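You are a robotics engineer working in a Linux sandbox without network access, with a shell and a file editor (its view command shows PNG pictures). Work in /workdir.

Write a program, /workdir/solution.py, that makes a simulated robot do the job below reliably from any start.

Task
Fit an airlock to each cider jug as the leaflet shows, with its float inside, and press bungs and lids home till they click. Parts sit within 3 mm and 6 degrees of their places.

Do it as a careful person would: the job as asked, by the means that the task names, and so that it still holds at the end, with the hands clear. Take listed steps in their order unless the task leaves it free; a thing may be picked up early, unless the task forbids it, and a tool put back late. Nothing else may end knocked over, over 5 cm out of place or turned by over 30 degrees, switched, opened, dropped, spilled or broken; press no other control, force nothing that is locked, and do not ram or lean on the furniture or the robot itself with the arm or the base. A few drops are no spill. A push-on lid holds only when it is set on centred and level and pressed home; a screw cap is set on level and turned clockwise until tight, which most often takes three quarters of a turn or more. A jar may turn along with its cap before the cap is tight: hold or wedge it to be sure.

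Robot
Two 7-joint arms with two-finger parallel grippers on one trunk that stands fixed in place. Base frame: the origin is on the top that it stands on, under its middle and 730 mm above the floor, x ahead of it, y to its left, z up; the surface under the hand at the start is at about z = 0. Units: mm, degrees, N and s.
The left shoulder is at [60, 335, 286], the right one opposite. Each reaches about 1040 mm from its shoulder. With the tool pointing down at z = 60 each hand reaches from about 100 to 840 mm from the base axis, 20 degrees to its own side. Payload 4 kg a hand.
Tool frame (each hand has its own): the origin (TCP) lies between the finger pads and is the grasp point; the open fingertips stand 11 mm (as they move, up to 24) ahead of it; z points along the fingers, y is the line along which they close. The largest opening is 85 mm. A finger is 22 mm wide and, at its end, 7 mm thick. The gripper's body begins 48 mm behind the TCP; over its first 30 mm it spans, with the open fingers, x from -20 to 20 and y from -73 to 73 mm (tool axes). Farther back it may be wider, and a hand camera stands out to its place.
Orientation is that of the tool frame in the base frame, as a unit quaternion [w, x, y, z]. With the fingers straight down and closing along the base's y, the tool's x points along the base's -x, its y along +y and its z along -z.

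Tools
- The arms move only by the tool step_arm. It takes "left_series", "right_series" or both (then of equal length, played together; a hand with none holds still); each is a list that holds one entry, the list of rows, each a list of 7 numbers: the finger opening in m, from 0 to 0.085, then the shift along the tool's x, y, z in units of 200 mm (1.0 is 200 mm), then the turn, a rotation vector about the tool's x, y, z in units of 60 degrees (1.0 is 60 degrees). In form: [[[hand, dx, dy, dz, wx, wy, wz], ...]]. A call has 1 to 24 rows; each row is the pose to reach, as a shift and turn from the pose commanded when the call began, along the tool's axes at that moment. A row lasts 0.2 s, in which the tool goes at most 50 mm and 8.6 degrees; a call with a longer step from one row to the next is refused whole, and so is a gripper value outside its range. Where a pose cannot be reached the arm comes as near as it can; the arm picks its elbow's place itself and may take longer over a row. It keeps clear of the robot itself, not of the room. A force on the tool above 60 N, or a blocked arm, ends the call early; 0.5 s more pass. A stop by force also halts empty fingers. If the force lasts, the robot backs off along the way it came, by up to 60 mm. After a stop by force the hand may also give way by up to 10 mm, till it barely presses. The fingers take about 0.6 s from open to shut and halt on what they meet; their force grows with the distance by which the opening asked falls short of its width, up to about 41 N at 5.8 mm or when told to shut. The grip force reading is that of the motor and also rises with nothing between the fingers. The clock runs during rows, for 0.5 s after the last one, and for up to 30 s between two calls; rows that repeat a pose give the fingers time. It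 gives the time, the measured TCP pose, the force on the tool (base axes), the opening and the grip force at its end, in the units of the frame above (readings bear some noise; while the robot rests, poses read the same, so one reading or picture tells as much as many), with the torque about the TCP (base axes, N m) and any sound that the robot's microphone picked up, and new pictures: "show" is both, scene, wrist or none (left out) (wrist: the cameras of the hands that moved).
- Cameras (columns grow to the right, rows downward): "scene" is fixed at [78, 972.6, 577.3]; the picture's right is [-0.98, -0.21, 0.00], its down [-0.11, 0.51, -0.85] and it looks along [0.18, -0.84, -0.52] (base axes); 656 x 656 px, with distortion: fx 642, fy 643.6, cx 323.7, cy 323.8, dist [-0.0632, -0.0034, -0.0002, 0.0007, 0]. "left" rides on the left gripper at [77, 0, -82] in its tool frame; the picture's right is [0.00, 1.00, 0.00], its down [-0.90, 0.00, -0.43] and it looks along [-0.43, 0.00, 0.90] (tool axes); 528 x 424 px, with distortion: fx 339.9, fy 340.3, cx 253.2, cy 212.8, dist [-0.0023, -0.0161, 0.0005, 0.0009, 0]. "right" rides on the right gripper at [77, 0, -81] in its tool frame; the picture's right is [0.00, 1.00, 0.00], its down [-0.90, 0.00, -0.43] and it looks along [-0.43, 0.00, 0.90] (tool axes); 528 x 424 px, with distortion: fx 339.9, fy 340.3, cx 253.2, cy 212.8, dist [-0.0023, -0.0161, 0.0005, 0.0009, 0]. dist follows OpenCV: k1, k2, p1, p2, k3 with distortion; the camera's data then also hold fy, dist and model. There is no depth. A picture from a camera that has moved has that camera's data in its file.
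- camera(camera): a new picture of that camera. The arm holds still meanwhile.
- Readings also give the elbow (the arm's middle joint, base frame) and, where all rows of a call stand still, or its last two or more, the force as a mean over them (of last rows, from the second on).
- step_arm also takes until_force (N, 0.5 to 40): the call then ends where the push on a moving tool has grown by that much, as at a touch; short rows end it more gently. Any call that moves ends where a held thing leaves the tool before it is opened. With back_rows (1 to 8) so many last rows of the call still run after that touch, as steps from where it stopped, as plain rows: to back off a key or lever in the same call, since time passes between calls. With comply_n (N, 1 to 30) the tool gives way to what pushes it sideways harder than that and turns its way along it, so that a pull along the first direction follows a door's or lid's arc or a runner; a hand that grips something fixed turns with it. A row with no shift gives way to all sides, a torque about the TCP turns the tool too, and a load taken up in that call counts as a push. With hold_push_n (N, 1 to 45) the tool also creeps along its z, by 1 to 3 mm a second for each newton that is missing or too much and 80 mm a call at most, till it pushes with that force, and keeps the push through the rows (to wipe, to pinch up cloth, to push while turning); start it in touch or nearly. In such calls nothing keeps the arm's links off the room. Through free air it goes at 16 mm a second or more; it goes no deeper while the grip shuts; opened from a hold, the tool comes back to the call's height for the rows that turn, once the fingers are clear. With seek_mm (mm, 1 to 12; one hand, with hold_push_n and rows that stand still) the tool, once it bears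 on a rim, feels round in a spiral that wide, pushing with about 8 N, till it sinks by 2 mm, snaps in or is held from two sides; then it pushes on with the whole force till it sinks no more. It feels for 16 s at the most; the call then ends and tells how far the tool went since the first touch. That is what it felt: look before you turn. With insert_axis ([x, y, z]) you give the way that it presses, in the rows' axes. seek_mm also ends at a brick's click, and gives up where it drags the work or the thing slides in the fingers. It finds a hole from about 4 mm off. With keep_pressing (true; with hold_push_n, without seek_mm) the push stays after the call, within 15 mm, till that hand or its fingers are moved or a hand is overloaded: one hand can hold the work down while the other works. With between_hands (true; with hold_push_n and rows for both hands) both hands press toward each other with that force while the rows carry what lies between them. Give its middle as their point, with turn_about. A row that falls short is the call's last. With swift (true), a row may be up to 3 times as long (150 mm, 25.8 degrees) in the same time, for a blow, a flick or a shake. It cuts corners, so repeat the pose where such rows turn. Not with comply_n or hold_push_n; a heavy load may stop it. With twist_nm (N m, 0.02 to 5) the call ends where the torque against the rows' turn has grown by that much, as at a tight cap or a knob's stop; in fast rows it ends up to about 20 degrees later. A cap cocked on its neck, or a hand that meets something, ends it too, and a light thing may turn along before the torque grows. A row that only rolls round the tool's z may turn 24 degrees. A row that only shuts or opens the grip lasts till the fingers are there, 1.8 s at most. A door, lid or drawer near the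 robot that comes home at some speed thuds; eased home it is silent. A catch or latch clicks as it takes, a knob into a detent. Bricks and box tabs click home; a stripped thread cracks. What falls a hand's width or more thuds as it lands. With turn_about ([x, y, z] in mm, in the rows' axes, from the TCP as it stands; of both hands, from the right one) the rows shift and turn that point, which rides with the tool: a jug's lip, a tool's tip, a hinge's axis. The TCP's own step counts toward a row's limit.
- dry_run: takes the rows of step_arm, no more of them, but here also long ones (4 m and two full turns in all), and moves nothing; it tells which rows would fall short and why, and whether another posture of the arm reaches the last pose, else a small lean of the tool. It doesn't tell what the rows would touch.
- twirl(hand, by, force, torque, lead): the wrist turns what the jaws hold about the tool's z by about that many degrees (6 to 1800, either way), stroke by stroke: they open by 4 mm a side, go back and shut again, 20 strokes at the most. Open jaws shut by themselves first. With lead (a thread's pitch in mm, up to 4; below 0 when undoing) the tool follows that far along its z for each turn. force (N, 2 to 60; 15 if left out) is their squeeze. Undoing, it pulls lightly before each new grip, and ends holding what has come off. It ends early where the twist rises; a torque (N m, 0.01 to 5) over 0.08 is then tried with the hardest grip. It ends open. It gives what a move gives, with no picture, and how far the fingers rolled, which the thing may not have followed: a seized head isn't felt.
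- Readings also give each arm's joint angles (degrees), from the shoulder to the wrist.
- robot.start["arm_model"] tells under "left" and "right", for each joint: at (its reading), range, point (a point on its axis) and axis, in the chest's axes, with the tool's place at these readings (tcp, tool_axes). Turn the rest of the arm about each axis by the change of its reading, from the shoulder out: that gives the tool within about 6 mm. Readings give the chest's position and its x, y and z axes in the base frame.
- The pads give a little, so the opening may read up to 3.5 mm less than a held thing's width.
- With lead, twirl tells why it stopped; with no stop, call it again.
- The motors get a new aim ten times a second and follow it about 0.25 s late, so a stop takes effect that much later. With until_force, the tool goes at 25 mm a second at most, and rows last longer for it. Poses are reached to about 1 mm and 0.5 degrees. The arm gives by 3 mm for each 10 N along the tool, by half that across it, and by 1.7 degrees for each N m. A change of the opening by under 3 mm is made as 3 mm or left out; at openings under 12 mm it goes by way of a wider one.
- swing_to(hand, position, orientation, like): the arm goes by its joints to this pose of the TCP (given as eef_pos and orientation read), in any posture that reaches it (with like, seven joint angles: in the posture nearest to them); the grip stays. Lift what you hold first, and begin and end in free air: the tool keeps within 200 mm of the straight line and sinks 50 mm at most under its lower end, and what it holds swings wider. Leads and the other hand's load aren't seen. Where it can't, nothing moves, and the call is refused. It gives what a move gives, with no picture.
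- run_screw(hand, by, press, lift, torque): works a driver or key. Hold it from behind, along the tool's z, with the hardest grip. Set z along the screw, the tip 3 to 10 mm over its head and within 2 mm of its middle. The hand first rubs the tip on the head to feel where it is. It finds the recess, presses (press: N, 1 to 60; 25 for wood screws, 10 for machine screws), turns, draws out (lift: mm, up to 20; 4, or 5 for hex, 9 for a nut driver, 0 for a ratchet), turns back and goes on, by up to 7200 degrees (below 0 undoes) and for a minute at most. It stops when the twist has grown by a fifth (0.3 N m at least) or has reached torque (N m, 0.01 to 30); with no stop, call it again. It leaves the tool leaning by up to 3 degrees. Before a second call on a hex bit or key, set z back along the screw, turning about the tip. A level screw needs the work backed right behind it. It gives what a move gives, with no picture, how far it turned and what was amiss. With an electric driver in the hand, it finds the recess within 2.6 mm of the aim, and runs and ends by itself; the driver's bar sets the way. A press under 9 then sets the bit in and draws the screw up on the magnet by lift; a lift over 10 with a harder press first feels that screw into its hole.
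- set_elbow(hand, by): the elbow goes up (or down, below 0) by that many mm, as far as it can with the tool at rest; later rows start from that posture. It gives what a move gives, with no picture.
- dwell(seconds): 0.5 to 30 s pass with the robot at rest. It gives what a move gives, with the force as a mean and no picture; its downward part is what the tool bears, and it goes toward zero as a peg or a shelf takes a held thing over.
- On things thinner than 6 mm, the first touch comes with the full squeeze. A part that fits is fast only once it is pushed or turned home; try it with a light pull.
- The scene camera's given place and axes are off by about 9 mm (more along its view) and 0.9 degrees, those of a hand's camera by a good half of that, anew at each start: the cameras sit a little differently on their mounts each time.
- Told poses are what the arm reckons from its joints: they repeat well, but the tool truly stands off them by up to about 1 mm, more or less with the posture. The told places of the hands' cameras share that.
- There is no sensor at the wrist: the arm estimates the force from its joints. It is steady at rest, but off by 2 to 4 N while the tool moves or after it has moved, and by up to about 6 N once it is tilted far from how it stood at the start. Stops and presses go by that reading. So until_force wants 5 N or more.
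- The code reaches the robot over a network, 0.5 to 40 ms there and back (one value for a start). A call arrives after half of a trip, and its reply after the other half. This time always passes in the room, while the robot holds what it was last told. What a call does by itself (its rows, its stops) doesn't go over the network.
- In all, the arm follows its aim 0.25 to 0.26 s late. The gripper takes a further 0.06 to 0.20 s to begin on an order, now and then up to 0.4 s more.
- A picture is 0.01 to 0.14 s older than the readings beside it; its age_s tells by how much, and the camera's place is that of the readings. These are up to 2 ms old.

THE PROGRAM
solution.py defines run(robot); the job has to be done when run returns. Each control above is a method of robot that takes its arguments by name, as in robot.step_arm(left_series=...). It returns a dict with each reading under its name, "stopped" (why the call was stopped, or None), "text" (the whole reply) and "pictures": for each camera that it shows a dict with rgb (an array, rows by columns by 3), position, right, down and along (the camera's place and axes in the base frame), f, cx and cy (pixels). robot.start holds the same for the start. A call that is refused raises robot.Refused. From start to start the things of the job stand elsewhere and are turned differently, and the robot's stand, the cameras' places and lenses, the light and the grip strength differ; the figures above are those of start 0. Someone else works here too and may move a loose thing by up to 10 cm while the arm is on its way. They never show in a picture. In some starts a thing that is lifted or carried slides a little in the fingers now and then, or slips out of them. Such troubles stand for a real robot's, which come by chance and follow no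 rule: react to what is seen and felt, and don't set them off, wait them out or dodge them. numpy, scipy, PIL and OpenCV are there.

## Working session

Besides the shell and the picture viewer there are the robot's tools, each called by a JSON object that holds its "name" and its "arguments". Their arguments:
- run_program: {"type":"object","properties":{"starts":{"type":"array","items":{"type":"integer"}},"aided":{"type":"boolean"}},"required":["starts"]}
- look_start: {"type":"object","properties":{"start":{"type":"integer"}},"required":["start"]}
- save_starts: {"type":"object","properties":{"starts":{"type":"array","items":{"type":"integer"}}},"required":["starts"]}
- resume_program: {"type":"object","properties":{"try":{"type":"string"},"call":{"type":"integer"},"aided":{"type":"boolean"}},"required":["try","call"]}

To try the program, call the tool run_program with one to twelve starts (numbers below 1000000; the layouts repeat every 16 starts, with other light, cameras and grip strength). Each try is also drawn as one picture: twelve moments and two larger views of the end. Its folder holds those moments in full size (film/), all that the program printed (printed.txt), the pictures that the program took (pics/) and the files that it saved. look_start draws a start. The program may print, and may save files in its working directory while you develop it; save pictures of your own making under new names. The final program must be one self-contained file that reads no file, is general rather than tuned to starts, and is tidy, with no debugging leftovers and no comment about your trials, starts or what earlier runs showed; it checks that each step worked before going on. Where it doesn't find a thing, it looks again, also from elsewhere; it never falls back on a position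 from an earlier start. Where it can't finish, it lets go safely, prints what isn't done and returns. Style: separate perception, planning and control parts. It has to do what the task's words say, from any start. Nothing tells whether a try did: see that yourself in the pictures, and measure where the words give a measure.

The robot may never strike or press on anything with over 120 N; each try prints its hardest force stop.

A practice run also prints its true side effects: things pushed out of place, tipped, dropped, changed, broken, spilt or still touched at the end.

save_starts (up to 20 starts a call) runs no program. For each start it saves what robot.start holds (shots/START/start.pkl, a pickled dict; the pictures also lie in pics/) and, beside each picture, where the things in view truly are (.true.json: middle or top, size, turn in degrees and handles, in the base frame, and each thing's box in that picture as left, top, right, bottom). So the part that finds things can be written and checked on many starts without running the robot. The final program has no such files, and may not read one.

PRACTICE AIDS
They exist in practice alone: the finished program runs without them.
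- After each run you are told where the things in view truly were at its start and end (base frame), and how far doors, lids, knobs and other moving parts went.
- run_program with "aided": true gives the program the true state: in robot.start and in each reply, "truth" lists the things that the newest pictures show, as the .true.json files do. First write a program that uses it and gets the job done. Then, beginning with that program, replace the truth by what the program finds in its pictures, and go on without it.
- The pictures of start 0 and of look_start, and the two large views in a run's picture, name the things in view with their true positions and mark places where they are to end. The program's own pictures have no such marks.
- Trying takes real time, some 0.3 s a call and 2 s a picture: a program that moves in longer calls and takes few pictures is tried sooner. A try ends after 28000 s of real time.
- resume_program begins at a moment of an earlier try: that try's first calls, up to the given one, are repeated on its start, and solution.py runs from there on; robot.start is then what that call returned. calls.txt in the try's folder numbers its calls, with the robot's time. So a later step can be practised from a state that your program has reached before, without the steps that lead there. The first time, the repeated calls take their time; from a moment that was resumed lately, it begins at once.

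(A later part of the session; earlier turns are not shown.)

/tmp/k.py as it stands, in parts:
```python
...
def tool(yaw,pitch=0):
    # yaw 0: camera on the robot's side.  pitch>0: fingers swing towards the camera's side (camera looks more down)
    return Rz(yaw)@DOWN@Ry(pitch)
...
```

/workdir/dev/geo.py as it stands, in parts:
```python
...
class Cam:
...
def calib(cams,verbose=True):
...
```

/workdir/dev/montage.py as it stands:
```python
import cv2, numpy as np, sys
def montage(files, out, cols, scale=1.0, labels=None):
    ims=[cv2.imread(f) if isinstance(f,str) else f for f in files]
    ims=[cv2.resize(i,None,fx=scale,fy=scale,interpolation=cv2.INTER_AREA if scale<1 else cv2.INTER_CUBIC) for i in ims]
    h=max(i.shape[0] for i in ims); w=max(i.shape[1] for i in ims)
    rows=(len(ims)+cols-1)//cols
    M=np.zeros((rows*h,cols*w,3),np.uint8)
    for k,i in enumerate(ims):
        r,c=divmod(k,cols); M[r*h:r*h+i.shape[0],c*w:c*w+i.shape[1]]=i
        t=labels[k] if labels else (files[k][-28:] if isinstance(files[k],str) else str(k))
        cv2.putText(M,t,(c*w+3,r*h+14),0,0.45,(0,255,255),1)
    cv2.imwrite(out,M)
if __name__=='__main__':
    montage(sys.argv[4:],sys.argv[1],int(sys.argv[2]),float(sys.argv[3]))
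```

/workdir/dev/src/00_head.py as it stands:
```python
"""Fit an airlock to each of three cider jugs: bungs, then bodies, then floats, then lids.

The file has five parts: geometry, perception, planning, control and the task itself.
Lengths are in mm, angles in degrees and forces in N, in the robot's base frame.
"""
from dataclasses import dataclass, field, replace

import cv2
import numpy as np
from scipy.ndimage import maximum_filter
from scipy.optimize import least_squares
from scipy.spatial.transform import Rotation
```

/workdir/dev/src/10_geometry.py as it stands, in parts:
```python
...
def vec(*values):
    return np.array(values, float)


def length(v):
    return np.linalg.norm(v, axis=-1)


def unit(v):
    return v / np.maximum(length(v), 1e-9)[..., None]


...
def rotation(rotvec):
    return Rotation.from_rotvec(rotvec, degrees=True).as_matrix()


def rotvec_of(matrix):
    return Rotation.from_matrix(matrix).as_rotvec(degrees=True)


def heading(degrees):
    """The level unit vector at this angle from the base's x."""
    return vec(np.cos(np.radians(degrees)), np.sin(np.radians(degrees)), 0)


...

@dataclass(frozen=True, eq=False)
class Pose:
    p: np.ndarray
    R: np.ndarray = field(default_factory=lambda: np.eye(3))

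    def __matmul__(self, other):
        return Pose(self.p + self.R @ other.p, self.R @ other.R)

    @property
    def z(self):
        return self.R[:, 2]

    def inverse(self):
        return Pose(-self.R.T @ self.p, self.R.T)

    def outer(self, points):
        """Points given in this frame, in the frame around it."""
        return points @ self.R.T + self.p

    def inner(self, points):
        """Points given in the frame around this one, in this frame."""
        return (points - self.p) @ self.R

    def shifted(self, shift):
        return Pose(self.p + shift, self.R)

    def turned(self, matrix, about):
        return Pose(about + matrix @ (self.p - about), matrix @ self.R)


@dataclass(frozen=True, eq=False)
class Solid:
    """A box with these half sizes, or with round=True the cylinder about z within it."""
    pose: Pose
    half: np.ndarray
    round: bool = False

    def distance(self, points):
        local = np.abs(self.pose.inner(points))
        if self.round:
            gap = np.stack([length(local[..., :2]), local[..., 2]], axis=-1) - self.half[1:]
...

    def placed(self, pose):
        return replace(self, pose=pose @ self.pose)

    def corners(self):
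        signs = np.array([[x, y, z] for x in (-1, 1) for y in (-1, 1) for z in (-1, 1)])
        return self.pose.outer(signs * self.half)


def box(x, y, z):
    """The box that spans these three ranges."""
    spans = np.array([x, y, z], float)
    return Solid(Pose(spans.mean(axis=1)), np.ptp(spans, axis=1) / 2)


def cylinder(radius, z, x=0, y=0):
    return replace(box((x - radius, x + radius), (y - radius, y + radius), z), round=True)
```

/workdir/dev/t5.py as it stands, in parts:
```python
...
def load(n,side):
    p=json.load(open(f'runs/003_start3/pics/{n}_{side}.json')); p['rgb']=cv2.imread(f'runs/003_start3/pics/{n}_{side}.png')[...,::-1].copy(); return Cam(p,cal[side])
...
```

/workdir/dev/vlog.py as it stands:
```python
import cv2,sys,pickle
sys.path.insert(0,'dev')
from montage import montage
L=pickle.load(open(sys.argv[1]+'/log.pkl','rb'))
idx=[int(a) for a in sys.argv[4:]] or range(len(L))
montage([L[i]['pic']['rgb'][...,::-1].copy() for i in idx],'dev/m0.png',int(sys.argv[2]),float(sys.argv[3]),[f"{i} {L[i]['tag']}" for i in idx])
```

View /workdir/dev/m0.png

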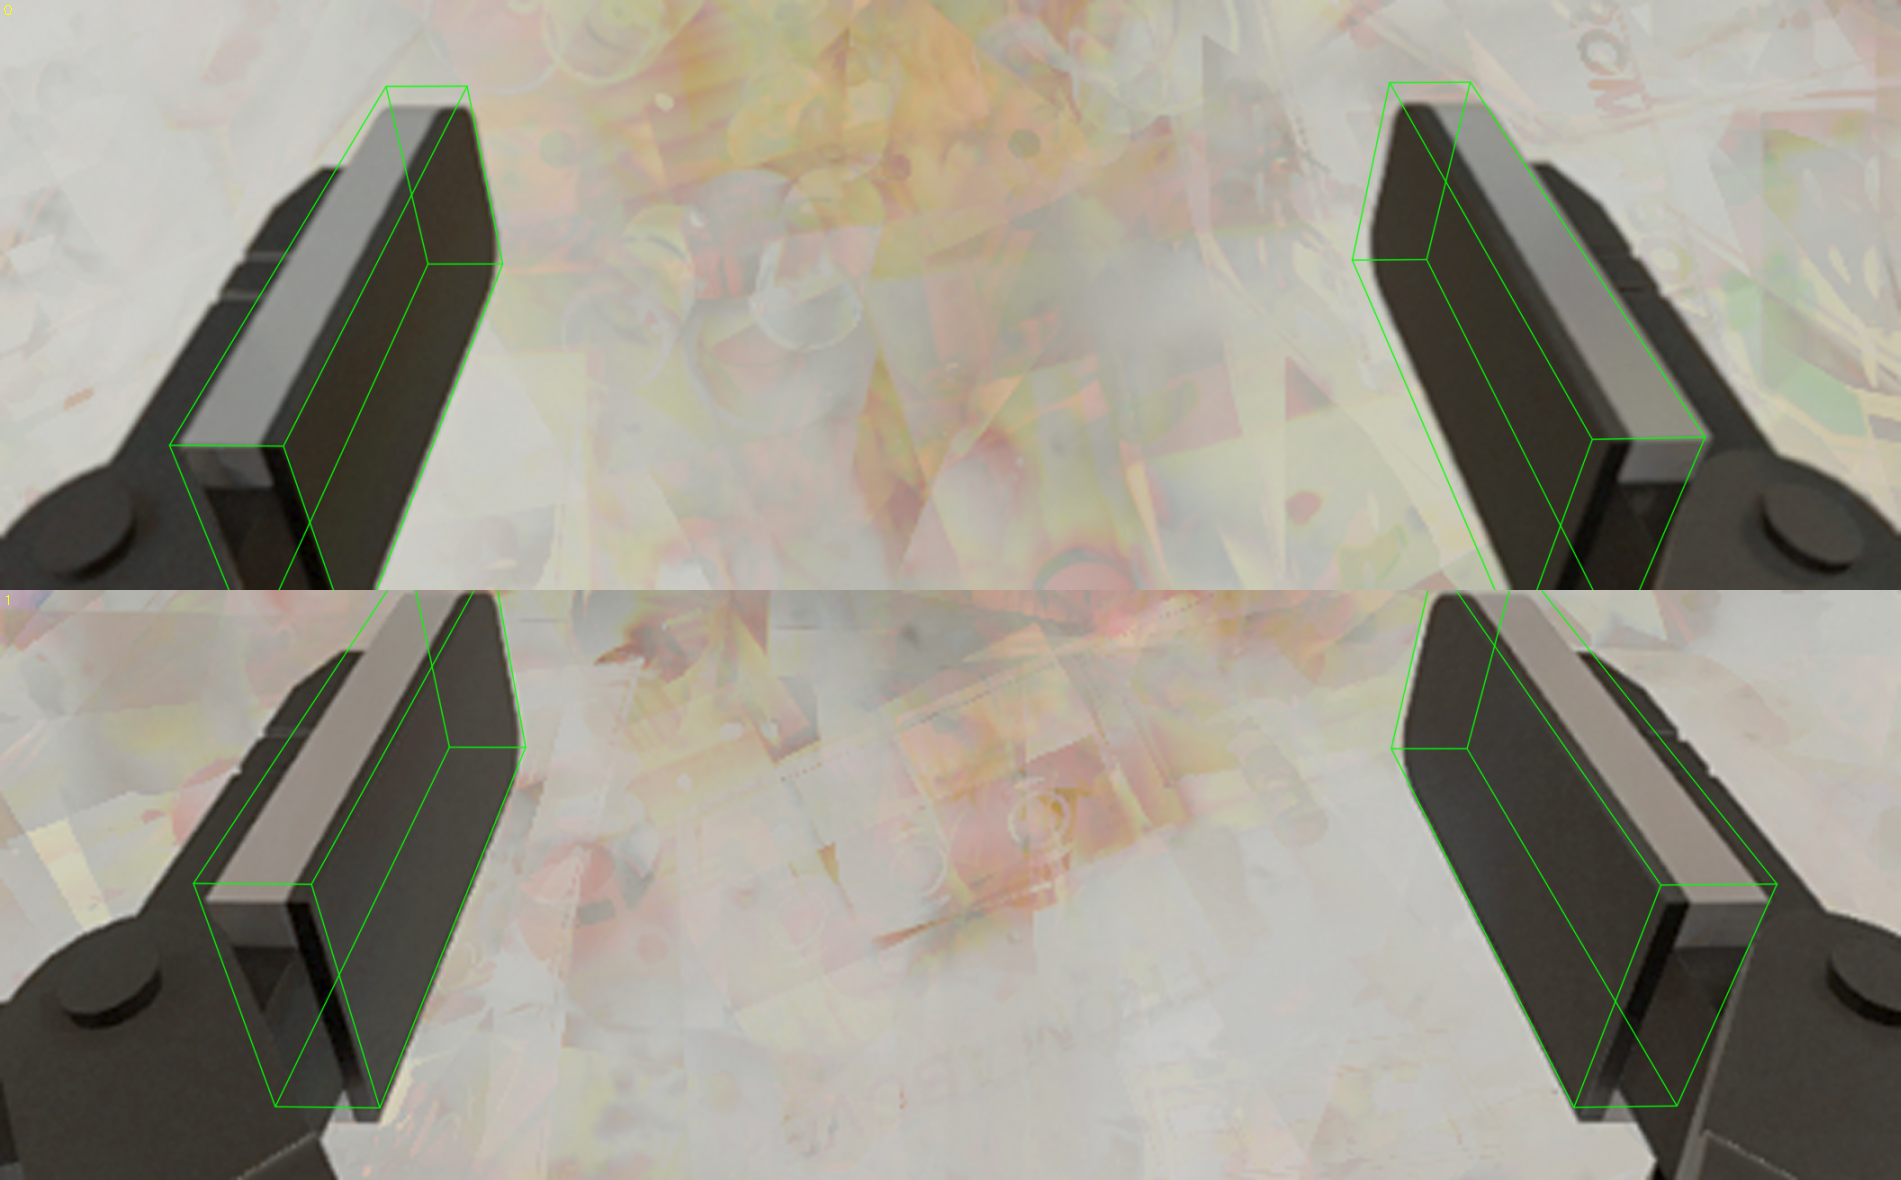

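```bash
cd /workdir; python - <<'E'
s=open('dev/src/10_geometry.py').read()
s=s.replace('''    def placed(self, pose):''','''    def entry(self, eye, rays):
        """How far each ray from the eye goes till it meets the solid (inf if it misses)."""
        normals, half = np.eye(3), self.half
        if self.round:
            normals = np.array([heading(a) for a in (0, 45, 90, 135)] + [Z])
            half = half[[0, 0, 0, 0, 2]]
        start = normals @ self.pose.inner(eye)
        slope = rays @ self.pose.R @ normals.T + 1e-12
        a, b = (-half - start) / slope, (half - start) / slope
        near, far = np.minimum(a, b).max(axis=-1), np.maximum(a, b).min(axis=-1)
        return np.where((near < far) & (far > 0), near, np.inf)

    def grown(self, margin):
        return replace(self, half=self.half + margin)

    def placed(self, pose):''')
s=s.replace('''    def corners(self):
        signs = np.array([[x, y, z] for x in (-1, 1) for y in (-1, 1) for z in (-1, 1)])
        return self.pose.outer(signs * self.half)
''','''    def skin(self, spacing):
        """Points all over the surface, about this far apart."""
        steps = [np.linspace(-1, 1, int(np.ceil(2 * h / spacing)) + 1) for h in self.half]
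        grid = np.stack(np.meshgrid(*steps), axis=-1).reshape(-1, 3)
        grid = grid[np.abs(grid).max(axis=1) == 1]
        if self.round:
            grid[:, :2] = unit(grid[:, :2]) * np.abs(grid[:, :2]).max(axis=1, keepdims=True)
        return self.pose.outer(grid * self.half)
''')
s+='''@dataclass(frozen=True, eq=False)
class Curves:
    """Points on the curves that a thing shows in a picture, with their directions.

    look is 0 where the curve parts two shades, 1 for a bright line and -1 for a dark one.
    """
    points: np.ndarray
    tangents: np.ndarray
    look: np.ndarray

    def __getitem__(self, index):
        return Curves(self.points[index], self.tangents[index], self.look[index])

    def seen_from(self, eye):
        return self


def joined(*curves):
    return Curves(*(np.concatenate([getattr(c, name) for c in curves])
                    for name in ("points", "tangents", "look")))


def line(a, b, spacing=2.5, look=0):
    a, b = vec(*a), vec(*b)
    n = max(1, round(length(b - a) / spacing))
    points = a + np.outer((np.arange(n) + 0.5) / n, b - a)
    return Curves(points, np.tile(unit(b - a), (n, 1)), np.full(n, look))


def ring(radius, z, x=0, y=0, spacing=2.5, look=0):
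    a = np.linspace(0, 2 * np.pi, round(2 * np.pi * radius / spacing), endpoint=False)
    out = np.stack([np.cos(a), np.sin(a), 0 * a], axis=1)
    return Curves(vec(x, y, z) + radius * out, np.cross(Z, out), np.full(len(a), look))


def rectangle(x, y, z, spacing=6):
    corners = [(x[0], y[0], z), (x[1], y[0], z), (x[1], y[1], z), (x[0], y[1], z)]
    return joined(*(line(corners[i - 1], corners[i], spacing) for i in range(4)))


# The hand, in its tool frame.

PAD_HALF_WIDTH = 11.0
WIDE_OPEN = 85.0
CAMERA_MOUNT = Pose(vec(76.85, 0, -81.4), rotation(-25.48 * Y) @ rotation(90 * Z))


def fingertip(opening):
    """How far the fingertips stand ahead of the TCP: the fingers swing on an arc."""
    return np.sqrt(57.15 ** 2 - (opening / 2 - 4.9) ** 2) - 32.5


def finger_solids(opening):
    h, tip = opening / 2, fingertip(opening)
    solids = []
    for s in (1, -1):
        solids += [box((-11, 11), (s * h, s * (h + 7.5)), (tip - 38, tip)),
                   box((-9, 9), (s * (h + 7), s * (h + 13)), (tip - 40, tip - 6)),
                   box((-19.5, 19.5), (s * (h + 1), s * (h + 32)), (tip - 62, tip - 39))]
    return solids


def hand_solids(opening):
    span = max(opening / 2 + 32, 70)
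    return finger_solids(opening) + [
        box((-20, 20), (-span, span), (-100, -48)),
        cylinder(41, (-200, -100)),
        box((35, 104), (-23, 23), (-128, -82)),
        box((35, 87), (-46, 46), (-180, -133)),
        box((-58, -33), (-19, 19), (-126, -86))]


'''
open('dev/src/10_geometry.py','w').write(s)
E
cat > dev/src/20_vision.py <<'E'
# ======================================================================================
# Perception: pictures, the camera's true mount, and fitting shapes to edges
# ======================================================================================

class View:
    """A picture of a hand camera, undistorted, with the tool's pose when it was taken."""

    def __init__(self, picture, tcp, opening, mount, held=()):
        self.K = np.array([[picture["f"], 0, picture["cx"]],
                           [0, picture.get("fy", picture["f"]), picture["cy"]], [0, 0, 1]])
        rgb = np.asarray(picture["rgb"])
        self.size = rgb.shape[1::-1]
        maps = cv2.initUndistortRectifyMap(self.K, vec(*picture.get("dist", [0] * 5)), None,
                                           self.K, self.size, cv2.CV_32FC1)
        self.rgb = cv2.remap(rgb, *maps, cv2.INTER_LANCZOS4, borderMode=cv2.BORDER_REPLICATE)
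        smooth = cv2.GaussianBlur(self.rgb.astype(np.float32) / 255, (0, 0), 0.6)
        self.lab = cv2.cvtColor(smooth, cv2.COLOR_RGB2Lab)
        axes = np.stack([picture["right"], picture["down"], picture["along"]], axis=1)
        self.tool = Pose(tcp, Rotation.from_matrix(axes).as_matrix() @ CAMERA_MOUNT.R.T)
        self.opening, self.mount = opening, mount
        self.fingers = [s.grown(1.5).placed(self.tool) for s in finger_solids(opening)]
        self.held = [s.grown(1.0).placed(self.tool) for s in held]

    @property
    def camera(self):
        return self.tool @ self.mount

    def project(self, points):
        local = self.camera.inner(points)
        return (local @ self.K.T)[..., :2] / np.maximum(local[..., 2:], 1)

    def bearings(self, pixels):
        """The rays through these pixels, in the camera's frame."""
        return unit(np.insert(pixels, 2, 1, axis=-1) @ np.linalg.inv(self.K).T)

    def shows(self, points, screens=()):
        """Which points are in the picture and hidden neither by the hand nor by screens."""
        pixels, eye = self.project(points), self.camera.p
        seen = np.all((pixels > 4) & (pixels < vec(*self.size) - 5), axis=-1)
        rays, distance = unit(points - eye), length(points - eye)
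        for solid in (*self.fingers, *self.held, *screens):
            seen &= solid.entry(eye, rays) > distance
        return seen

    def sample(self, pixels):
        pixels = pixels.astype(np.float32)
        return cv2.remap(self.lab, pixels[..., 0], pixels[..., 1], cv2.INTER_CUBIC,
                         borderMode=cv2.BORDER_REPLICATE)


EDGE_CONTRAST = 3.0
LINE_CONTRAST = 1.5
LINE_WIDTH = 1.3


def trace(view, points, tangents, look, reach):
    """Look across the curve at each point for the nearest clear edge, within about reach px.

    Gives the curve's normals in the picture, the edges' offsets along them, and from
    0 to 1 how clear the edges are.
    """
    pixels = view.project(points)
    along = unit(view.project(points + 0.5 * tangents) - pixels)
    normals = along[:, ::-1] * vec(-1, 1)
    scale = view.K[0, 0] / np.median(length(points - view.camera.p))
    flank = int(np.clip(round(2 * (0.5 * LINE_WIDTH * scale + 1.2)), 3, 7))
    count = int(np.ceil(5 * reach)) + flank + 1
    offsets = 0.5 * np.arange(-count, count + 1)
    across = pixels[:, None] + normals[:, None] * offsets[:, None]
    profile = sum(view.sample(across + s * along[:, None]) for s in (-1.5, 0, 1.5)) / 3

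    def shifted(by):
        return profile[:, flank + by:profile.shape[1] - flank + by]

    step = length(shifted(2) - shifted(-2)) / (2 * EDGE_CONTRAST)
    rises = [look[:, None] * (shifted(0) - shifted(by))[..., 0] for by in (flank, -flank)]
    ridge = np.maximum(0.7 * np.minimum(*rises) + 0.15 * sum(rises), 0) / LINE_CONTRAST
    response = np.where(look[:, None] == 0, step, ridge)
    before, at, after = response[:, :-2], response[:, 1:-1], response[:, 2:]
    place = offsets[flank + 1:-flank - 1] + 0.25 * (after - before) / np.maximum(
        2 * at - before - after, 1e-6)
    clear = np.where((at >= before) & (at > after), at ** 2 / (at ** 2 + 1), 0)
    merit = clear * at ** 0.25 * np.exp(-0.5 * (np.clip(place, -99, 99) / reach) ** 2)
    best = np.arange(len(points)), merit.argmax(axis=1)
    return normals, np.where(clear[best] > 0, place[best], 0), clear[best]


def visible_curves(model, pose, view, screens=()):
    curves = model.seen_from(pose.inner(view.camera.p))
    curves = Curves(pose.outer(curves.points), curves.tangents @ pose.R.T, curves.look)
    return curves[view.shows(curves.points, screens)], len(curves.look)


def fit(model, pose, views, slack, axes=np.eye(3), pivot=(0, 0, 0), reach=3.0, screens=()):
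    """Move a model from this pose till its curves lie on the edges in the views.

    slack tells how far off the pose may be: three shifts along these axes, and three
    turns about them, round the pivot (a point of the model).
    """
    freedom = np.kron(np.eye(2), axes) * np.asarray(slack, float)
    moved = np.zeros(6)
    for width in (*np.geomspace(reach, 0.8, 2 + int(np.ceil(2 * np.log2(reach / 0.8)))), 0.8):
        centre = pose.outer(vec(*pivot))
        normal_matrix, pull = np.eye(6), -moved
        for view in views:
            curves, _ = visible_curves(model, pose, view, screens)
            if len(curves.look) < 5:
                continue
            normals, offsets, clear = trace(view, curves.points, curves.tangents, curves.look,
                                            width)
            pixels = view.project(curves.points)
            gain = np.stack([np.sum((view.project(curves.points + 0.1 * e) - pixels) * normals,
                                    axis=1) / 0.1 for e in (X, Y, Z)], axis=1)
            lever = np.radians(np.cross(curves.points - centre, gain))
            jacobian = np.hstack([gain, lever]) @ freedom
            weights = clear / (1 + (offsets / width) ** 2) ** 2 / max(width, 1.2) ** 2
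            normal_matrix += jacobian.T @ (jacobian * weights[:, None])
            pull = pull + jacobian.T @ (weights * offsets)
        step = np.linalg.solve(normal_matrix, pull)
        moved += step
        shift, turn = np.split(freedom @ step, 2)
        pose = pose.turned(rotation(turn), centre).shifted(shift)
    return pose


def support(model, pose, views, screens=()):
    """For each view that shows most of the model: the share of its curves found there."""
    shares = []
    for view in views:
        curves, total = visible_curves(model, pose, view, screens)
        if len(curves.look) > 0.4 * total:
            _, offsets, clear = trace(view, curves.points, curves.tangents, curves.look, 1.0)
            shares.append(np.mean(clear * np.exp(-0.5 * (offsets / 0.8) ** 2)))
    return np.array(shares)


def matched_bearings(views):
    """Features that two views share: the views' numbers and the rays in their cameras."""
    sift = cv2.SIFT_create(contrastThreshold=0.015, enable_precise_upscale=True)
    features = []
    for view in views:
        keys, descriptors = sift.detectAndCompute(
            cv2.cvtColor(view.rgb, cv2.COLOR_RGB2GRAY), None)
        bearings = view.bearings(np.array([k.pt for k in keys]))
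        free = view.shows(view.camera.outer(400 * bearings))
        features.append((bearings[free], descriptors[free]))
    matches = []
    for i, (rays_i, descriptors_i) in enumerate(features):
        for j, (rays_j, descriptors_j) in enumerate(features[:i]):
            pairs = cv2.BFMatcher().knnMatch(descriptors_i, descriptors_j, k=2)
            matches += [(i, j, rays_i[m.queryIdx], rays_j[m.trainIdx])
                        for m, second in pairs if m.distance < 0.75 * second.distance]
    return [np.array(column) for column in zip(*matches)]


def pad_edges(opening):
    """The edges of the pads that stand against the background in the hand's own picture."""
    tip = fingertip(opening)
    return joined(*(edge for y in (opening / 2, -opening / 2) for edge in (
        line((-PAD_HALF_WIDTH, y, tip - 33), (-PAD_HALF_WIDTH, y, tip - 5), 1),
        line((-6, y, tip), (6, y, tip), 0.5))))


def calibrate(views):
    """The camera's true mount on the hand, from views taken with the same opening.

    Rays to the features that two views share must meet, which fixes how the camera is
    turned; the pads, which every picture shows, fix where it sits.
    """
    first, second, rays_a, rays_b = matched_bearings(views)
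    places = np.array([v.tool.p for v in views])
    turns = np.array([v.tool.R for v in views])
    focal = views[0].K[0, 0]

    def mount_at(x):
        return CAMERA_MOUNT @ Pose(x[:3], rotation(x[3:]))

    def misses(x):
        mount = mount_at(x)
        eyes = places + turns @ mount.p
        a = np.einsum("nij,nj->ni", turns[first], rays_a @ mount.R.T)
        b = np.einsum("nij,nj->ni", turns[second], rays_b @ mount.R.T)
        base = eyes[second] - eyes[first]
        normal_a, normal_b = np.cross(base, b), np.cross(base, a)
        return focal * np.sum(a * normal_a, 1) / np.hypot(length(normal_a), length(normal_b))

    def solve(x, scale, extra):
        return least_squares(lambda x: np.r_[misses(x), extra(x), scale * x / vec(*[5] * 3, *[0.5] * 3)],
                             x, loss="cauchy", f_scale=scale).x

    x = np.zeros(6)
    for scale in (5, 2, 0.7):
        x = solve(x, scale, lambda x: [])

    pads = copy(views[0])
    pads.lab = np.median([v.lab for v in views], axis=0)
    pads.tool = Pose(np.zeros(3))
    edges = pad_edges(pads.opening)
    for reach in (6, 3, 1):
        pads.mount = mount_at(x)
        normals, offsets, clear = trace(pads, edges.points, edges.tangents, edges.look, reach)
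        found = pads.project(edges.points) + normals * offsets[:, None]

        def pad_misses(x):
            pads.mount = mount_at(x)
            miss = np.sum((pads.project(edges.points) - found) * normals, axis=1)
            return np.tile(miss * clear, 12)

        x = solve(x, max(0.5, reach / 2), pad_misses)
    return mount_at(x)


E
sed -i 's/^from dataclasses/from copy import copy\nfrom dataclasses/' dev/src/00_head.py
cat > dev/load.py <<'E'
import glob,pickle,sys,time
for _f in sorted(glob.glob('/workdir/dev/src/[0-8]*.py')): exec(compile(open(_f).read(),_f,'exec'))
sys.path.insert(0,'/workdir/dev')
from montage import montage
np.set_printoptions(precision=2,suppress=True,linewidth=200)
SETS=sorted(glob.glob('/workdir/runs/00[78]*/log.pkl'),key=lambda f:f.split('start')[1])
def mkview(l,mount=CAMERA_MOUNT):
    v=View(l['pic'],l['p'],l['w'],mount); v.side=l.get('side'); v.tag=l['tag']; return v
E
cat > dev/t10.py <<'E'
exec(open('/workdir/dev/load.py').read())
# compare the pads' edges with the SIFT-only calibration from all views
from geo import Cam,calib
out=[]
for f in SETS:
    D=pickle.load(open(f,'rb'))
    for side in ('left','right'):
        L=[l for l in D['log'] if l['side']==side]
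        V=[mkview(l) for l in L]
        t=time.time(); m=calibrate([v for v in V if v.tag=='survey']); t=time.time()-t
        x,_=calib([Cam(l['pic']) for l in L],False)
        d=CAMERA_MOUNT.inverse()@m; y=np.r_[d.p,rotvec_of(d.R)]
        pads=copy(V[0]); pads.lab=np.median([v.lab for v in V],0); pads.tool=Pose(np.zeros(3)); pads.mount=m; e=pad_edges(pads.opening)
        n,o,c=trace(pads,e.points,e.tangents,e.look,1)
        ms=CAMERA_MOUNT@Pose(x[:3],rotation(x[3:]))
        tc=vec(0,0,20); dd=m.outer(ms.inner(tc))-tc
        print(f[-12:-8],side[0],pads.opening,y,y-x,dd,np.array([o[:28].mean(),o[28:52].mean(),o[52:80].mean(),o[80:].mean()]),'%.1f'%t); out.append(np.r_[y-x,dd])
out=np.array(out); print(out.mean(0),out.std(0))
E
python dev/t10.py
```

```text
rt16 l 85.2 [-0.33 -0.69 -3.05 -0.4   0.41  0.29] [ 0.15  1.08 -0.46  0.15 -0.01  0.12] [-0.51  0.08 -0.67] [0.01 0.16 0.04 0.01] 0.7
rt16 r 85.2 [-5.    4.65  1.76 -1.06  0.18 -0.08] [ 0.04  0.17  0.14  0.03 -0.02  0.02] [-0.17 -0.01  0.08] [ 0.02 -0.    0.02 -0.04] 0.4
rt17 l 85.2 [ 3.09 -1.32  3.07  0.08 -0.19  0.39] [-0.26  0.3   0.13  0.04  0.04  0.02] [-0.26 -0.17  0.05] [-0.06  0.01  0.07 -0.03] 0.6
rt17 r 85.2 [-0.34 -2.23  2.95  0.04  0.21  0.07] [ 0.18  0.74 -0.34  0.07 -0.03  0.03] [-0.4   0.12 -0.53] [-0.08 -0.07  0.05 -0.06] 0.5
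rt18 l 85.2 [-2.24 -3.42  0.16 -0.4   0.21  0.21] [-0.19  0.78  0.14  0.09  0.03 -0.06] [-0.6  -0.11 -0.08] [-0.03  0.07 -0.04  0.1 ] 0.5
rt18 r 85.2 [0.13 6.77 6.69 0.47 0.31 0.2 ] [ 0.22 -1.58  0.21  0.08 -0.03 -0.01] [1.48 0.17 0.97] [-0.05 -0.05 -0.04  0.02] 0.5
rt19 l 85.3 [-0.77  1.18 -0.17  0.45 -0.67  0.24] [ 0.07  0.55  0.14  0.06 -0.   -0.  ] [-0.45  0.07 -0.04] [-0.02  0.02  0.02  0.05] 0.6
rt19 r 85.3 [-3.74  1.74  3.06 -0.42 -0.19 -0.37] [ 0.39  0.13 -0.85 -0.01 -0.04 -0.07] [ 0.24  0.32 -0.83] [-0.04  0.04 -0.03  0.07] 0.5
rt20 l 85.2 [-0.45 -4.35 -2.29 -0.48  0.25  0.07] [-0.11  0.71 -0.74  0.08  0.02  0.02] [-0.18 -0.08 -0.86] [ 0.18 -0.1   0.05 -0.09] 0.5
rt20 r 85.2 [ -1.28   6.51 -12.29   0.31  -0.46   0.43] [-0.14 -0.11 -0.12 -0.02  0.02  0.03] [ 0.11 -0.11 -0.08] [ 0.06 -0.09  0.08 -0.04] 0.5
rt21 l 85.1 [ 1.85 -0.23 -8.91  0.07  0.2   0.19] [-0.49  0.74 -0.42  0.11  0.07 -0.01] [-0.28 -0.32 -0.54] [-0.02 -0.04  0.04 -0.01] 0.5
rt21 r 85.1 [ 0.19  1.29 -9.74 -0.2   0.17 -0.4 ] [ 0.68  0.47 -0.33  0.03 -0.08  0.08] [-0.22  0.45 -0.45] [-0.02  0.02  0.04  0.03] 0.5
rt22 l 85.1 [ 5.02 -3.49 -9.69 -0.05  0.19  0.22] [-0.5   0.26  0.    0.03  0.07 -0.03] [-0.18 -0.31 -0.06] [-0.01  0.1  -0.03  0.04] 0.6
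rt22 r 85.1 [0.06 0.17 1.37 0.43 0.34 0.03] [-0.43 -0.01 -0.31 -0.03  0.03 -0.07] [ 0.09 -0.34 -0.31] [-0.05  0.08 -0.08  0.07] 0.4
rt23 l 85.1 [ 8.93 -3.49 -0.38 -0.01  0.37 -0.63] [-0.06  0.89  0.01  0.11  0.01 -0.04] [-0.63 -0.02 -0.22] [-0.03 -0.06 -0.01 -0.  ] 0.5
rt23 r 85.1 [-1.5   2.33 10.84 -0.   -0.35  0.17] [ 0.1   0.9   0.82  0.11 -0.02 -0.  ] [-0.98  0.06  0.49] [ 0.02 -0.01  0.05 -0.01] 0.6
rt25 l 85.2 [  4.23   0.25 -11.23  -0.61   0.9    0.6 ] [-0.02  0.46 -0.35  0.06  0.01  0.07] [-0.15 -0.02 -0.43] [ 0.05 -0.05  0.1  -0.11] 0.6
rt25 r 85.2 [-1.33 -0.39 -5.72 -0.15  0.36  0.05] [ 0.51  1.51 -0.98  0.15 -0.06  0.01] [-0.68  0.38 -1.33] [-0.1   0.04  0.1   0.05] 0.5
rt28 l 85.2 [ 0.04  0.95  4.02  0.49  0.46 -0.02] [ 0.01  0.76  0.08  0.08 -0.   -0.06] [-0.58  0.03 -0.15] [-0.09  0.06  0.05  0.04] 0.4
rt28 r 85.2 [ 3.95 -1.38 -6.41 -0.21  0.22 -0.1 ] [ 0.1   0.89  0.24  0.09 -0.02  0.01] [-0.73  0.05 -0.03] [ 0.16  0.05 -0.04 -0.03] 0.5
rt29 l 85.0 [ 1.41  1.74 -2.54  0.06  0.14  0.45] [-0.1   0.66  0.22  0.07 -0.   -0.05] [-0.57 -0.09  0.01] [ 0.   -0.03 -0.05  0.05] 0.6
rt29 r 85.0 [-5.25 -0.24  4.68 -0.46 -0.14  0.01] [ 0.01  0.7   0.13  0.07 -0.   -0.  ] [-0.57  0.01 -0.08] [-0.   -0.01  0.01 -0.03] 0.5
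rt30 l 85.1 [-6.07 -3.47 -3.89 -0.24 -0.38 -0.14] [-0.05  1.03  0.35  0.12  0.01 -0.02] [-0.86 -0.02  0.05] [-0.13 -0.06  0.02  0.12] 0.5
rt30 r 85.1 [-1.2   3.07 -0.03  0.31  0.41  0.3 ] [-0.11  0.42 -0.38  0.06 -0.01 -0.06] [-0.11 -0.11 -0.45] [-0.02  0.05 -0.02  0.04] 0.5
rt31 l 85.2 [ 0.05  0.63 -5.14 -0.03  0.25  0.37] [ 0.05  0.22 -0.35  0.01 -0.01 -0.08] [-0.03  0.07 -0.39] [-0.06  0.02 -0.06  0.08] 0.5
rt31 r 85.2 [ 0.89 -0.64 -8.    0.12 -0.27 -0.15] [ 0.55  0.54  0.61  0.05 -0.06  0.18] [-0.64  0.34  0.4 ] [ 0.04 -0.1   0.09 -0.01] 0.5
[ 0.02  0.51 -0.09  0.07 -0.    0.   -0.3   0.02 -0.21] [0.29 0.55 0.42 0.04 0.04 0.06 0.47 0.2  0.45]
```

```bash
cd /workdir; python - <<'E'
s=open('dev/src/10_geometry.py').read()
s=s.replace('''# The hand, in its tool frame.
''','''@dataclass(frozen=True, eq=False)
class Shape:
    """A turned part. Its frame has the origin at its foot and z towards its top."""
    name: str
    profile: tuple      # corners of the outline, (radius, height), from the foot up
    marks: tuple = ()   # further rings: (radius, height, look, outward and upward facing)

    @property
    def height(self):
        return self.profile[-1][1]

    @property
    def radius(self):
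        return max(r for r, _ in self.profile)

    @property
    def middle(self):
        return vec(0, 0, self.height / 2)

    def seen_from(self, eye):
        """The outline, creases and marks that an eye at this place sees."""
        corners = np.array([(0, 0), *self.profile, (0, self.height)], float)
        sides = np.diff(corners, axis=0)
        normals = unit(sides[:, ::-1] * vec(1, -1))

        def facing(points, normal):
            outward = normal[0] * unit(points * vec(1, 1, 0)) + normal[1] * Z
            return np.sum(outward * unit(eye - points), axis=1) > 0.05

        curves = []
        for (r, h), below, above in zip(corners[1:], normals, normals[1:]):
            if below[0] * above[1] > below[1] * above[0]:
                edge = ring(r, h)
                a, b = facing(edge.points, below), facing(edge.points, above)
                curves.append(edge[(a != b) | (a & (below @ above < 0.3))])
        for (r0, h0), (r1, h1), (out, up) in zip(corners, corners[1:], normals):
            grazing = (r0 + up / max(out, 1e-6) * (h0 - eye[2])) / max(length(eye[:2]), 1e-6)
            if abs(grazing) < 0.95:
                for a in np.arctan2(eye[1], eye[0]) + vec(1, -1) * np.arccos(grazing):
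                    way = heading(np.degrees(a))
                    curves.append(line(r0 * way + h0 * Z, r1 * way + h1 * Z))
        for r, h, look, normal in self.marks:
            mark = ring(r, h, look=look)
            curves.append(mark[facing(mark.points, normal)])
        curves = joined(*curves)
        sight = curves.points[:, None] + (unit(eye - curves.points)[:, None]
                                          * vec(2, 4, 7, 11, 16, 23, 32, 45)[:, None])
        outline = np.interp(sight[..., 2], corners[1:-1, 1], corners[1:-1, 0], left=0, right=0)
        return curves[~np.any(length(sight[..., :2]) < outline - 0.7, axis=1)]


BUNG = Shape("bung", ((12, 0), (14.2, 4), (14.2, 14), (19.5, 14), (19.5, 27)),
             ((5.2, 27, 0, (0, 1)), (4.75, 0, 0, (0, -1))))
BODY = Shape("body", ((3.2, 0), (4.5, 5), (4.5, 32), (16.5, 32), (16.5, 90)),
             ((15.85, 90, 1, (0, 1)), (16.5, 60, -1, (1, 0))))
FLOAT = Shape("float", ((10.5, 0), (10.5, 34), (9, 36)), ((9.3, 0, 0, (0, -1)),))
LID = Shape("lid", ((19, 0), (19, 8), (17, 10.5), (10, 12)))

# The hand, in its tool frame.
''')
open('dev/src/10_geometry.py','w').write(s)
E
cat >> dev/load.py <<'E'
def overlay(view,items,centre,half=70,S=4,gamma=1,screens=()):
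    u=view.project(np.asarray(centre,float)); x0,y0=int(u[0])-half,int(u[1])-half
    M=np.array([[S,0,-S*x0+S/2-.5],[0,S,-S*y0+S/2-.5]],float)
    im=cv2.warpAffine(view.rgb[...,::-1],M,(2*half*S,2*half*S),flags=cv2.INTER_CUBIC)
    if gamma!=1: im=(255*(im/255.)**gamma).astype('u1')
    for model,pose in items:
        c,_=visible_curves(model,pose,view,screens)
        for p,k in zip(view.project(c.points),c.look):
            q=M@[*p,1]; cv2.circle(im,(int(q[0]*16),int(q[1]*16)),18,{0:(0,255,0),1:(255,0,255),-1:(255,255,0)}[int(k)],-1,cv2.LINE_AA,4)
    return im
E
python - <<'E'
import pickle
for r in ('005_start3','006_start3'):
    L=pickle.load(open(f'/workdir/runs/{r}/log.pkl','rb'))
    print(r,[(i,l['tag']) for i,l in enumerate(L)],L[0].keys())
print(pickle.load(open('/workdir/dev/cal3.pkl','rb')))
E
python dev/vlog.py runs/006_start3 5 0.7
```

```text
005_start3 [(0, 'over'), (1, 'down'), (2, 'grip'), (3, 'jug'), (4, 'jug'), (5, 'touch'), (6, 'after'), (7, 'open'), (8, 'up'), (9, 'over'), (10, 'down'), (11, 'grip'), (12, 'jug'), (13, 'jug'), (14, 'touch'), (15, 'after'), (16, 'open'), (17, 'up'), (18, 'look')] dict_keys(['tag', 'side', 'p', 'R', 'q', 'w', 'pic', 'truth'])
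006_start3 [(0, 'over'), (1, 'down'), (2, 'grip'), (3, 'jug'), (4, 'touch'), (5, 'open'), (6, 'up'), (7, 'look'), (8, 'over'), (9, 'down'), (10, 'down'), (11, 'grip'), (12, 'jug'), (13, 'touch[0, 0]'), (14, 'touch[1.5, 0]'), (15, 'touch[2.5, 0]'), (16, 'touch[3.5, 0]'), (17, 'touch[0, -2]'), (18, 'touch[0, -3]'), (19, 'touch'), (20, 'open'), (21, 'up'), (22, 'touch'), (23, 'up')] dict_keys(['tag', 'side', 'p', 'R', 'q', 'w', 'pic', 'truth'])
{'right': array([-3.32124316, -2.78388503, -5.66105365,  0.56100147,  0.07709116,
       -0.79335099]), 'left': array([-5.51551323,  1.39775957,  0.59868014, -0.27984231,  0.01256619,
       -0.14651083])}
```

View /workdir/dev/m0.png

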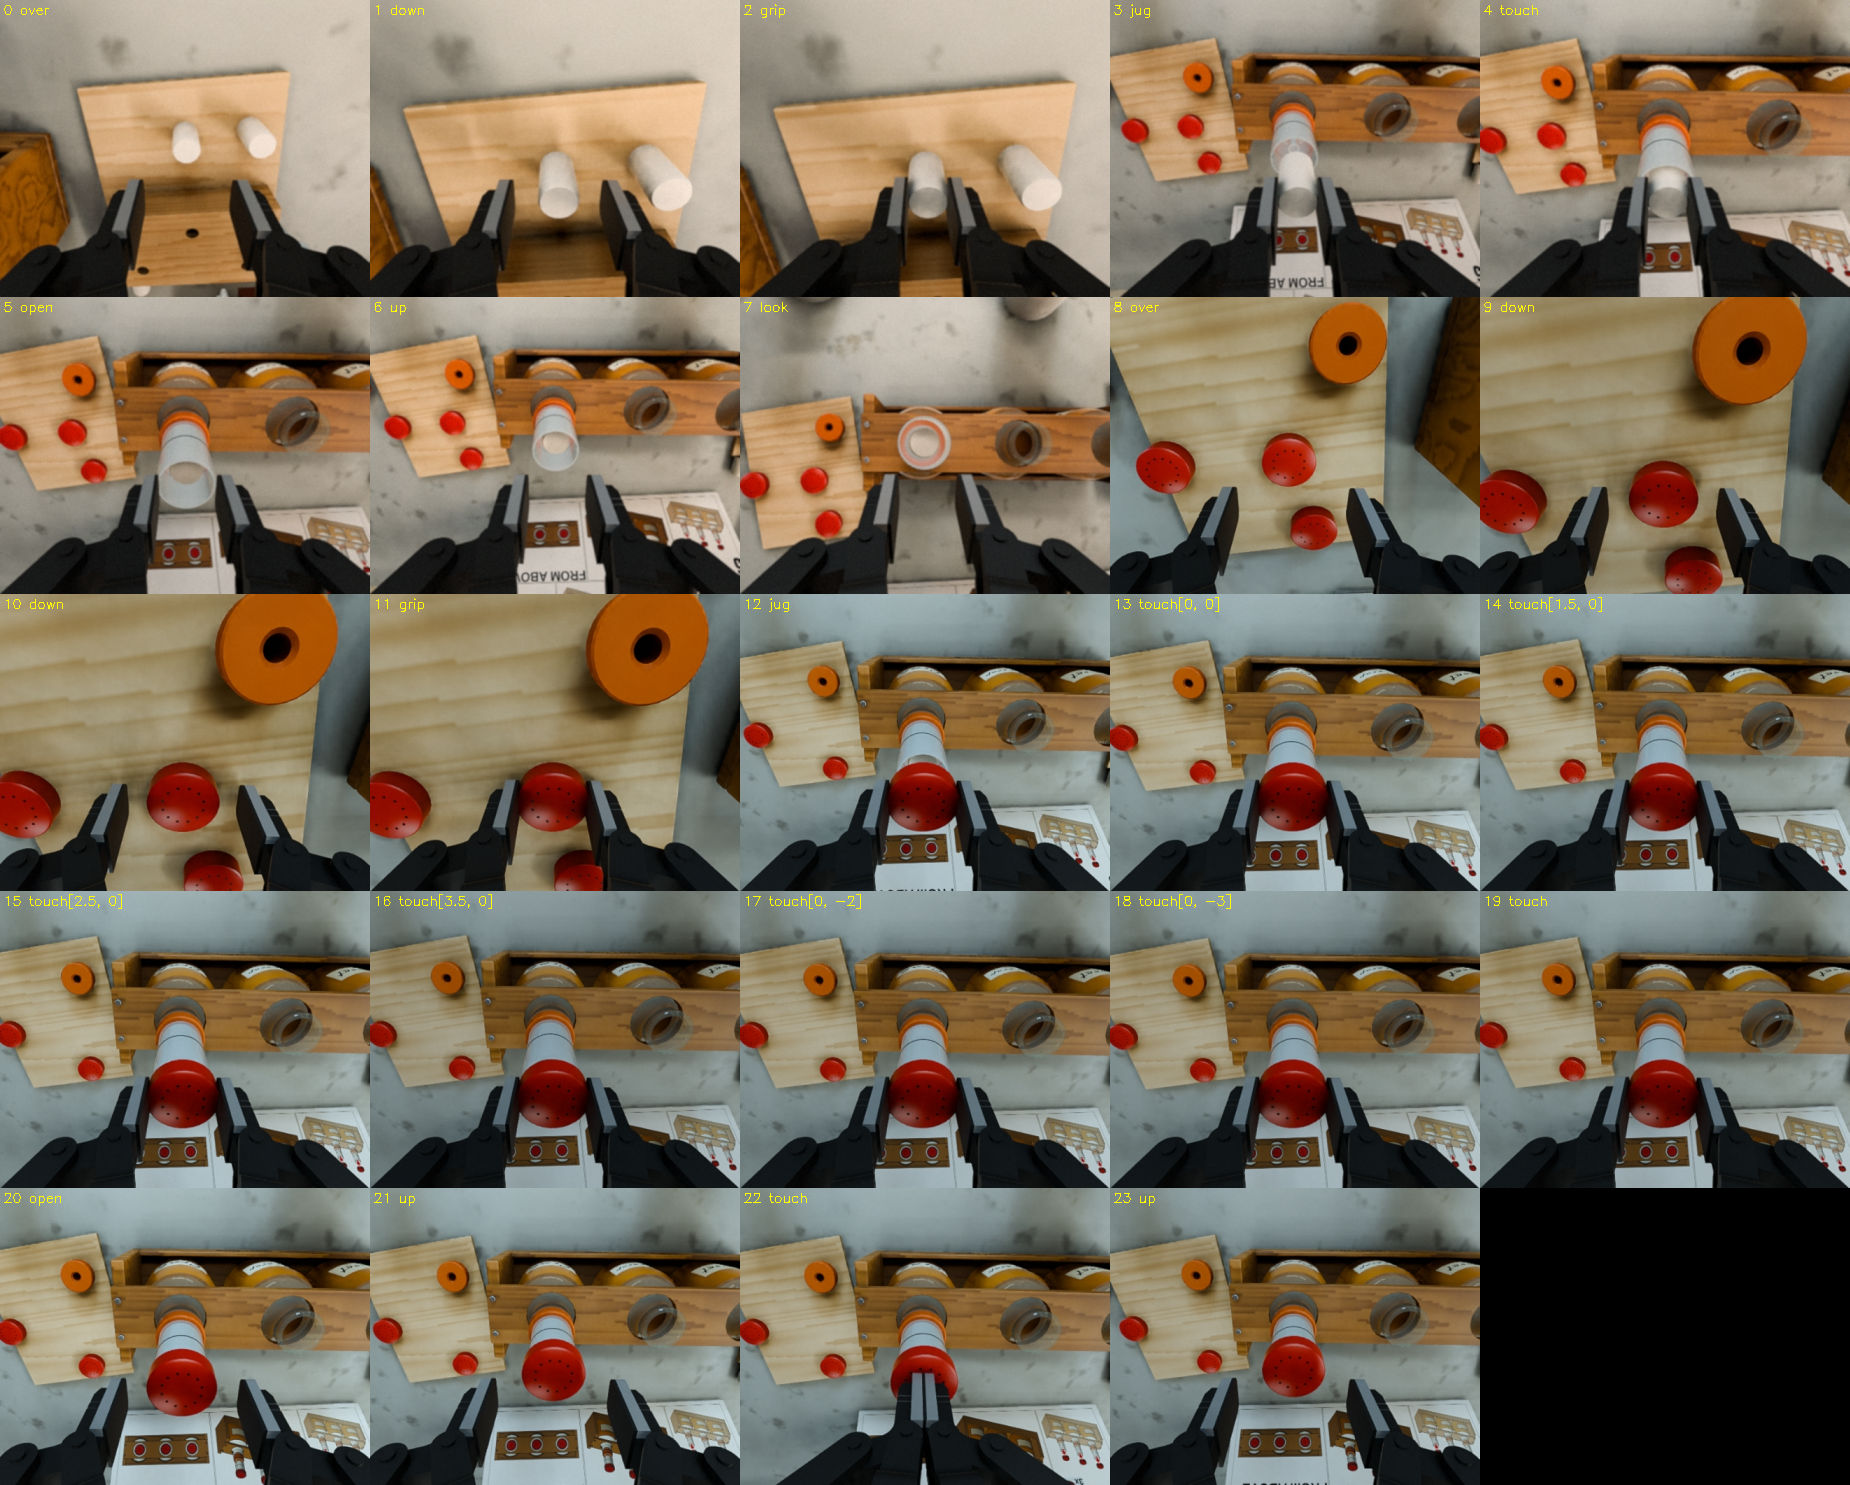

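```bash
cd /workdir; cat > dev/t11.py <<'E'
exec(open('/workdir/dev/load.py').read())
L4=pickle.load(open('runs/004_start3/log.pkl','rb'))
print([(l['side'][0],l['tag'],round(l['w'])) for l in L4])
M={s:calibrate([mkview(l) for l in L4 if l['side']==s and l['w']>84]) for s in ('left','right')}
for s in M: d=CAMERA_MOUNT.inverse()@M[s]; print(s,d.p,rotvec_of(d.R))
pickle.dump({s:(m.p,m.R) for s,m in M.items()},open('dev/cal3b.pkl','wb'))
L5=pickle.load(open('runs/005_start3/log.pkl','rb')); L6=pickle.load(open('runs/006_start3/log.pkl','rb'))
ims=[]
def tr(l,name):
    T=[t for t in l['truth'] if t['name']==name]; return min(T,key=lambda t:length(vec(*t['centre'])[:2]-l['p'][:2]))
for L,idx,sh,name in ((L6,(8,9,10),LID,'airlock lid'),(L6,(0,1),FLOAT,'airlock float'),(L5,(0,1),BUNG,'bored bung'),(L5,(9,10),BODY,'airlock body'),(L6,(5,6,7),BODY,'airlock body')):
    V=[mkview(L[i],M[L[i]['side']]) for i in idx]
    t=tr(L[idx[-1]],name); p=Pose(vec(*t['centre'])-sh.middle)
    q=fit(sh,p,V,(3,3,3,.1,.1,0),pivot=sh.middle,reach=5); print(sh.name,p.p,q.p,support(sh,q,V))
    ims+=[overlay(v,[(sh,q)],q.outer(sh.middle),75,3,0.7) for v in V]
montage(ims,'dev/m0.png',4,1)
E
python dev/t11.py
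```

```text
[('r', 'rb', 85), ('r', 'rb', 85), ('r', 'rb', 85), ('r', 'rb', 85), ('r', 'rb', 85), ('r', 'rb', 85), ('r', 'rb', 85), ('r', 'rb', 85), ('r', 'rg', 85), ('r', 'rg', 60), ('r', 'rg', 39), ('r', 'rg', 21), ('r', 'rg', 0), ('r', 'rc', 85), ('r', 'rc', 85), ('r', 'rc', 85), ('r', 'rc', 85), ('l', 'lb', 85), ('l', 'lb', 85), ('l', 'lb', 85), ('l', 'lb', 85), ('l', 'lb', 85), ('l', 'lb', 85), ('l', 'lb', 85), ('l', 'lb', 85), ('l', 'lg', 85), ('l', 'lg', 60), ('l', 'lg', 33), ('l', 'lg', 21), ('l', 'lg', 0), ('l', 'lb', 85), ('l', 'lb', 85), ('l', 'lc', 85), ('l', 'lc', 85), ('l', 'lc', 85), ('l', 'lc', 85)]
left [-5.25  1.41  0.56] [-0.26  0.   -0.13]
right [-3.41 -1.56 -6.69] [ 0.71  0.1  -0.7 ]
lid [321. -22.   9.] [319.93 -21.63  13.73] [0.69 0.61 0.54]
float [260. 525.   9.] [259.89 525.41  11.14] [0.8  0.73]
bung [254.  -62.    9.5] [254.47 -61.69   7.98] [0.48 0.62]
body [340. 525.  13.] [340.91 525.1   12.5 ] [0.69 0.62]
body [280. 139. 133.] [280.45 139.01 132.66] [0.59 0.63 0.57]
```

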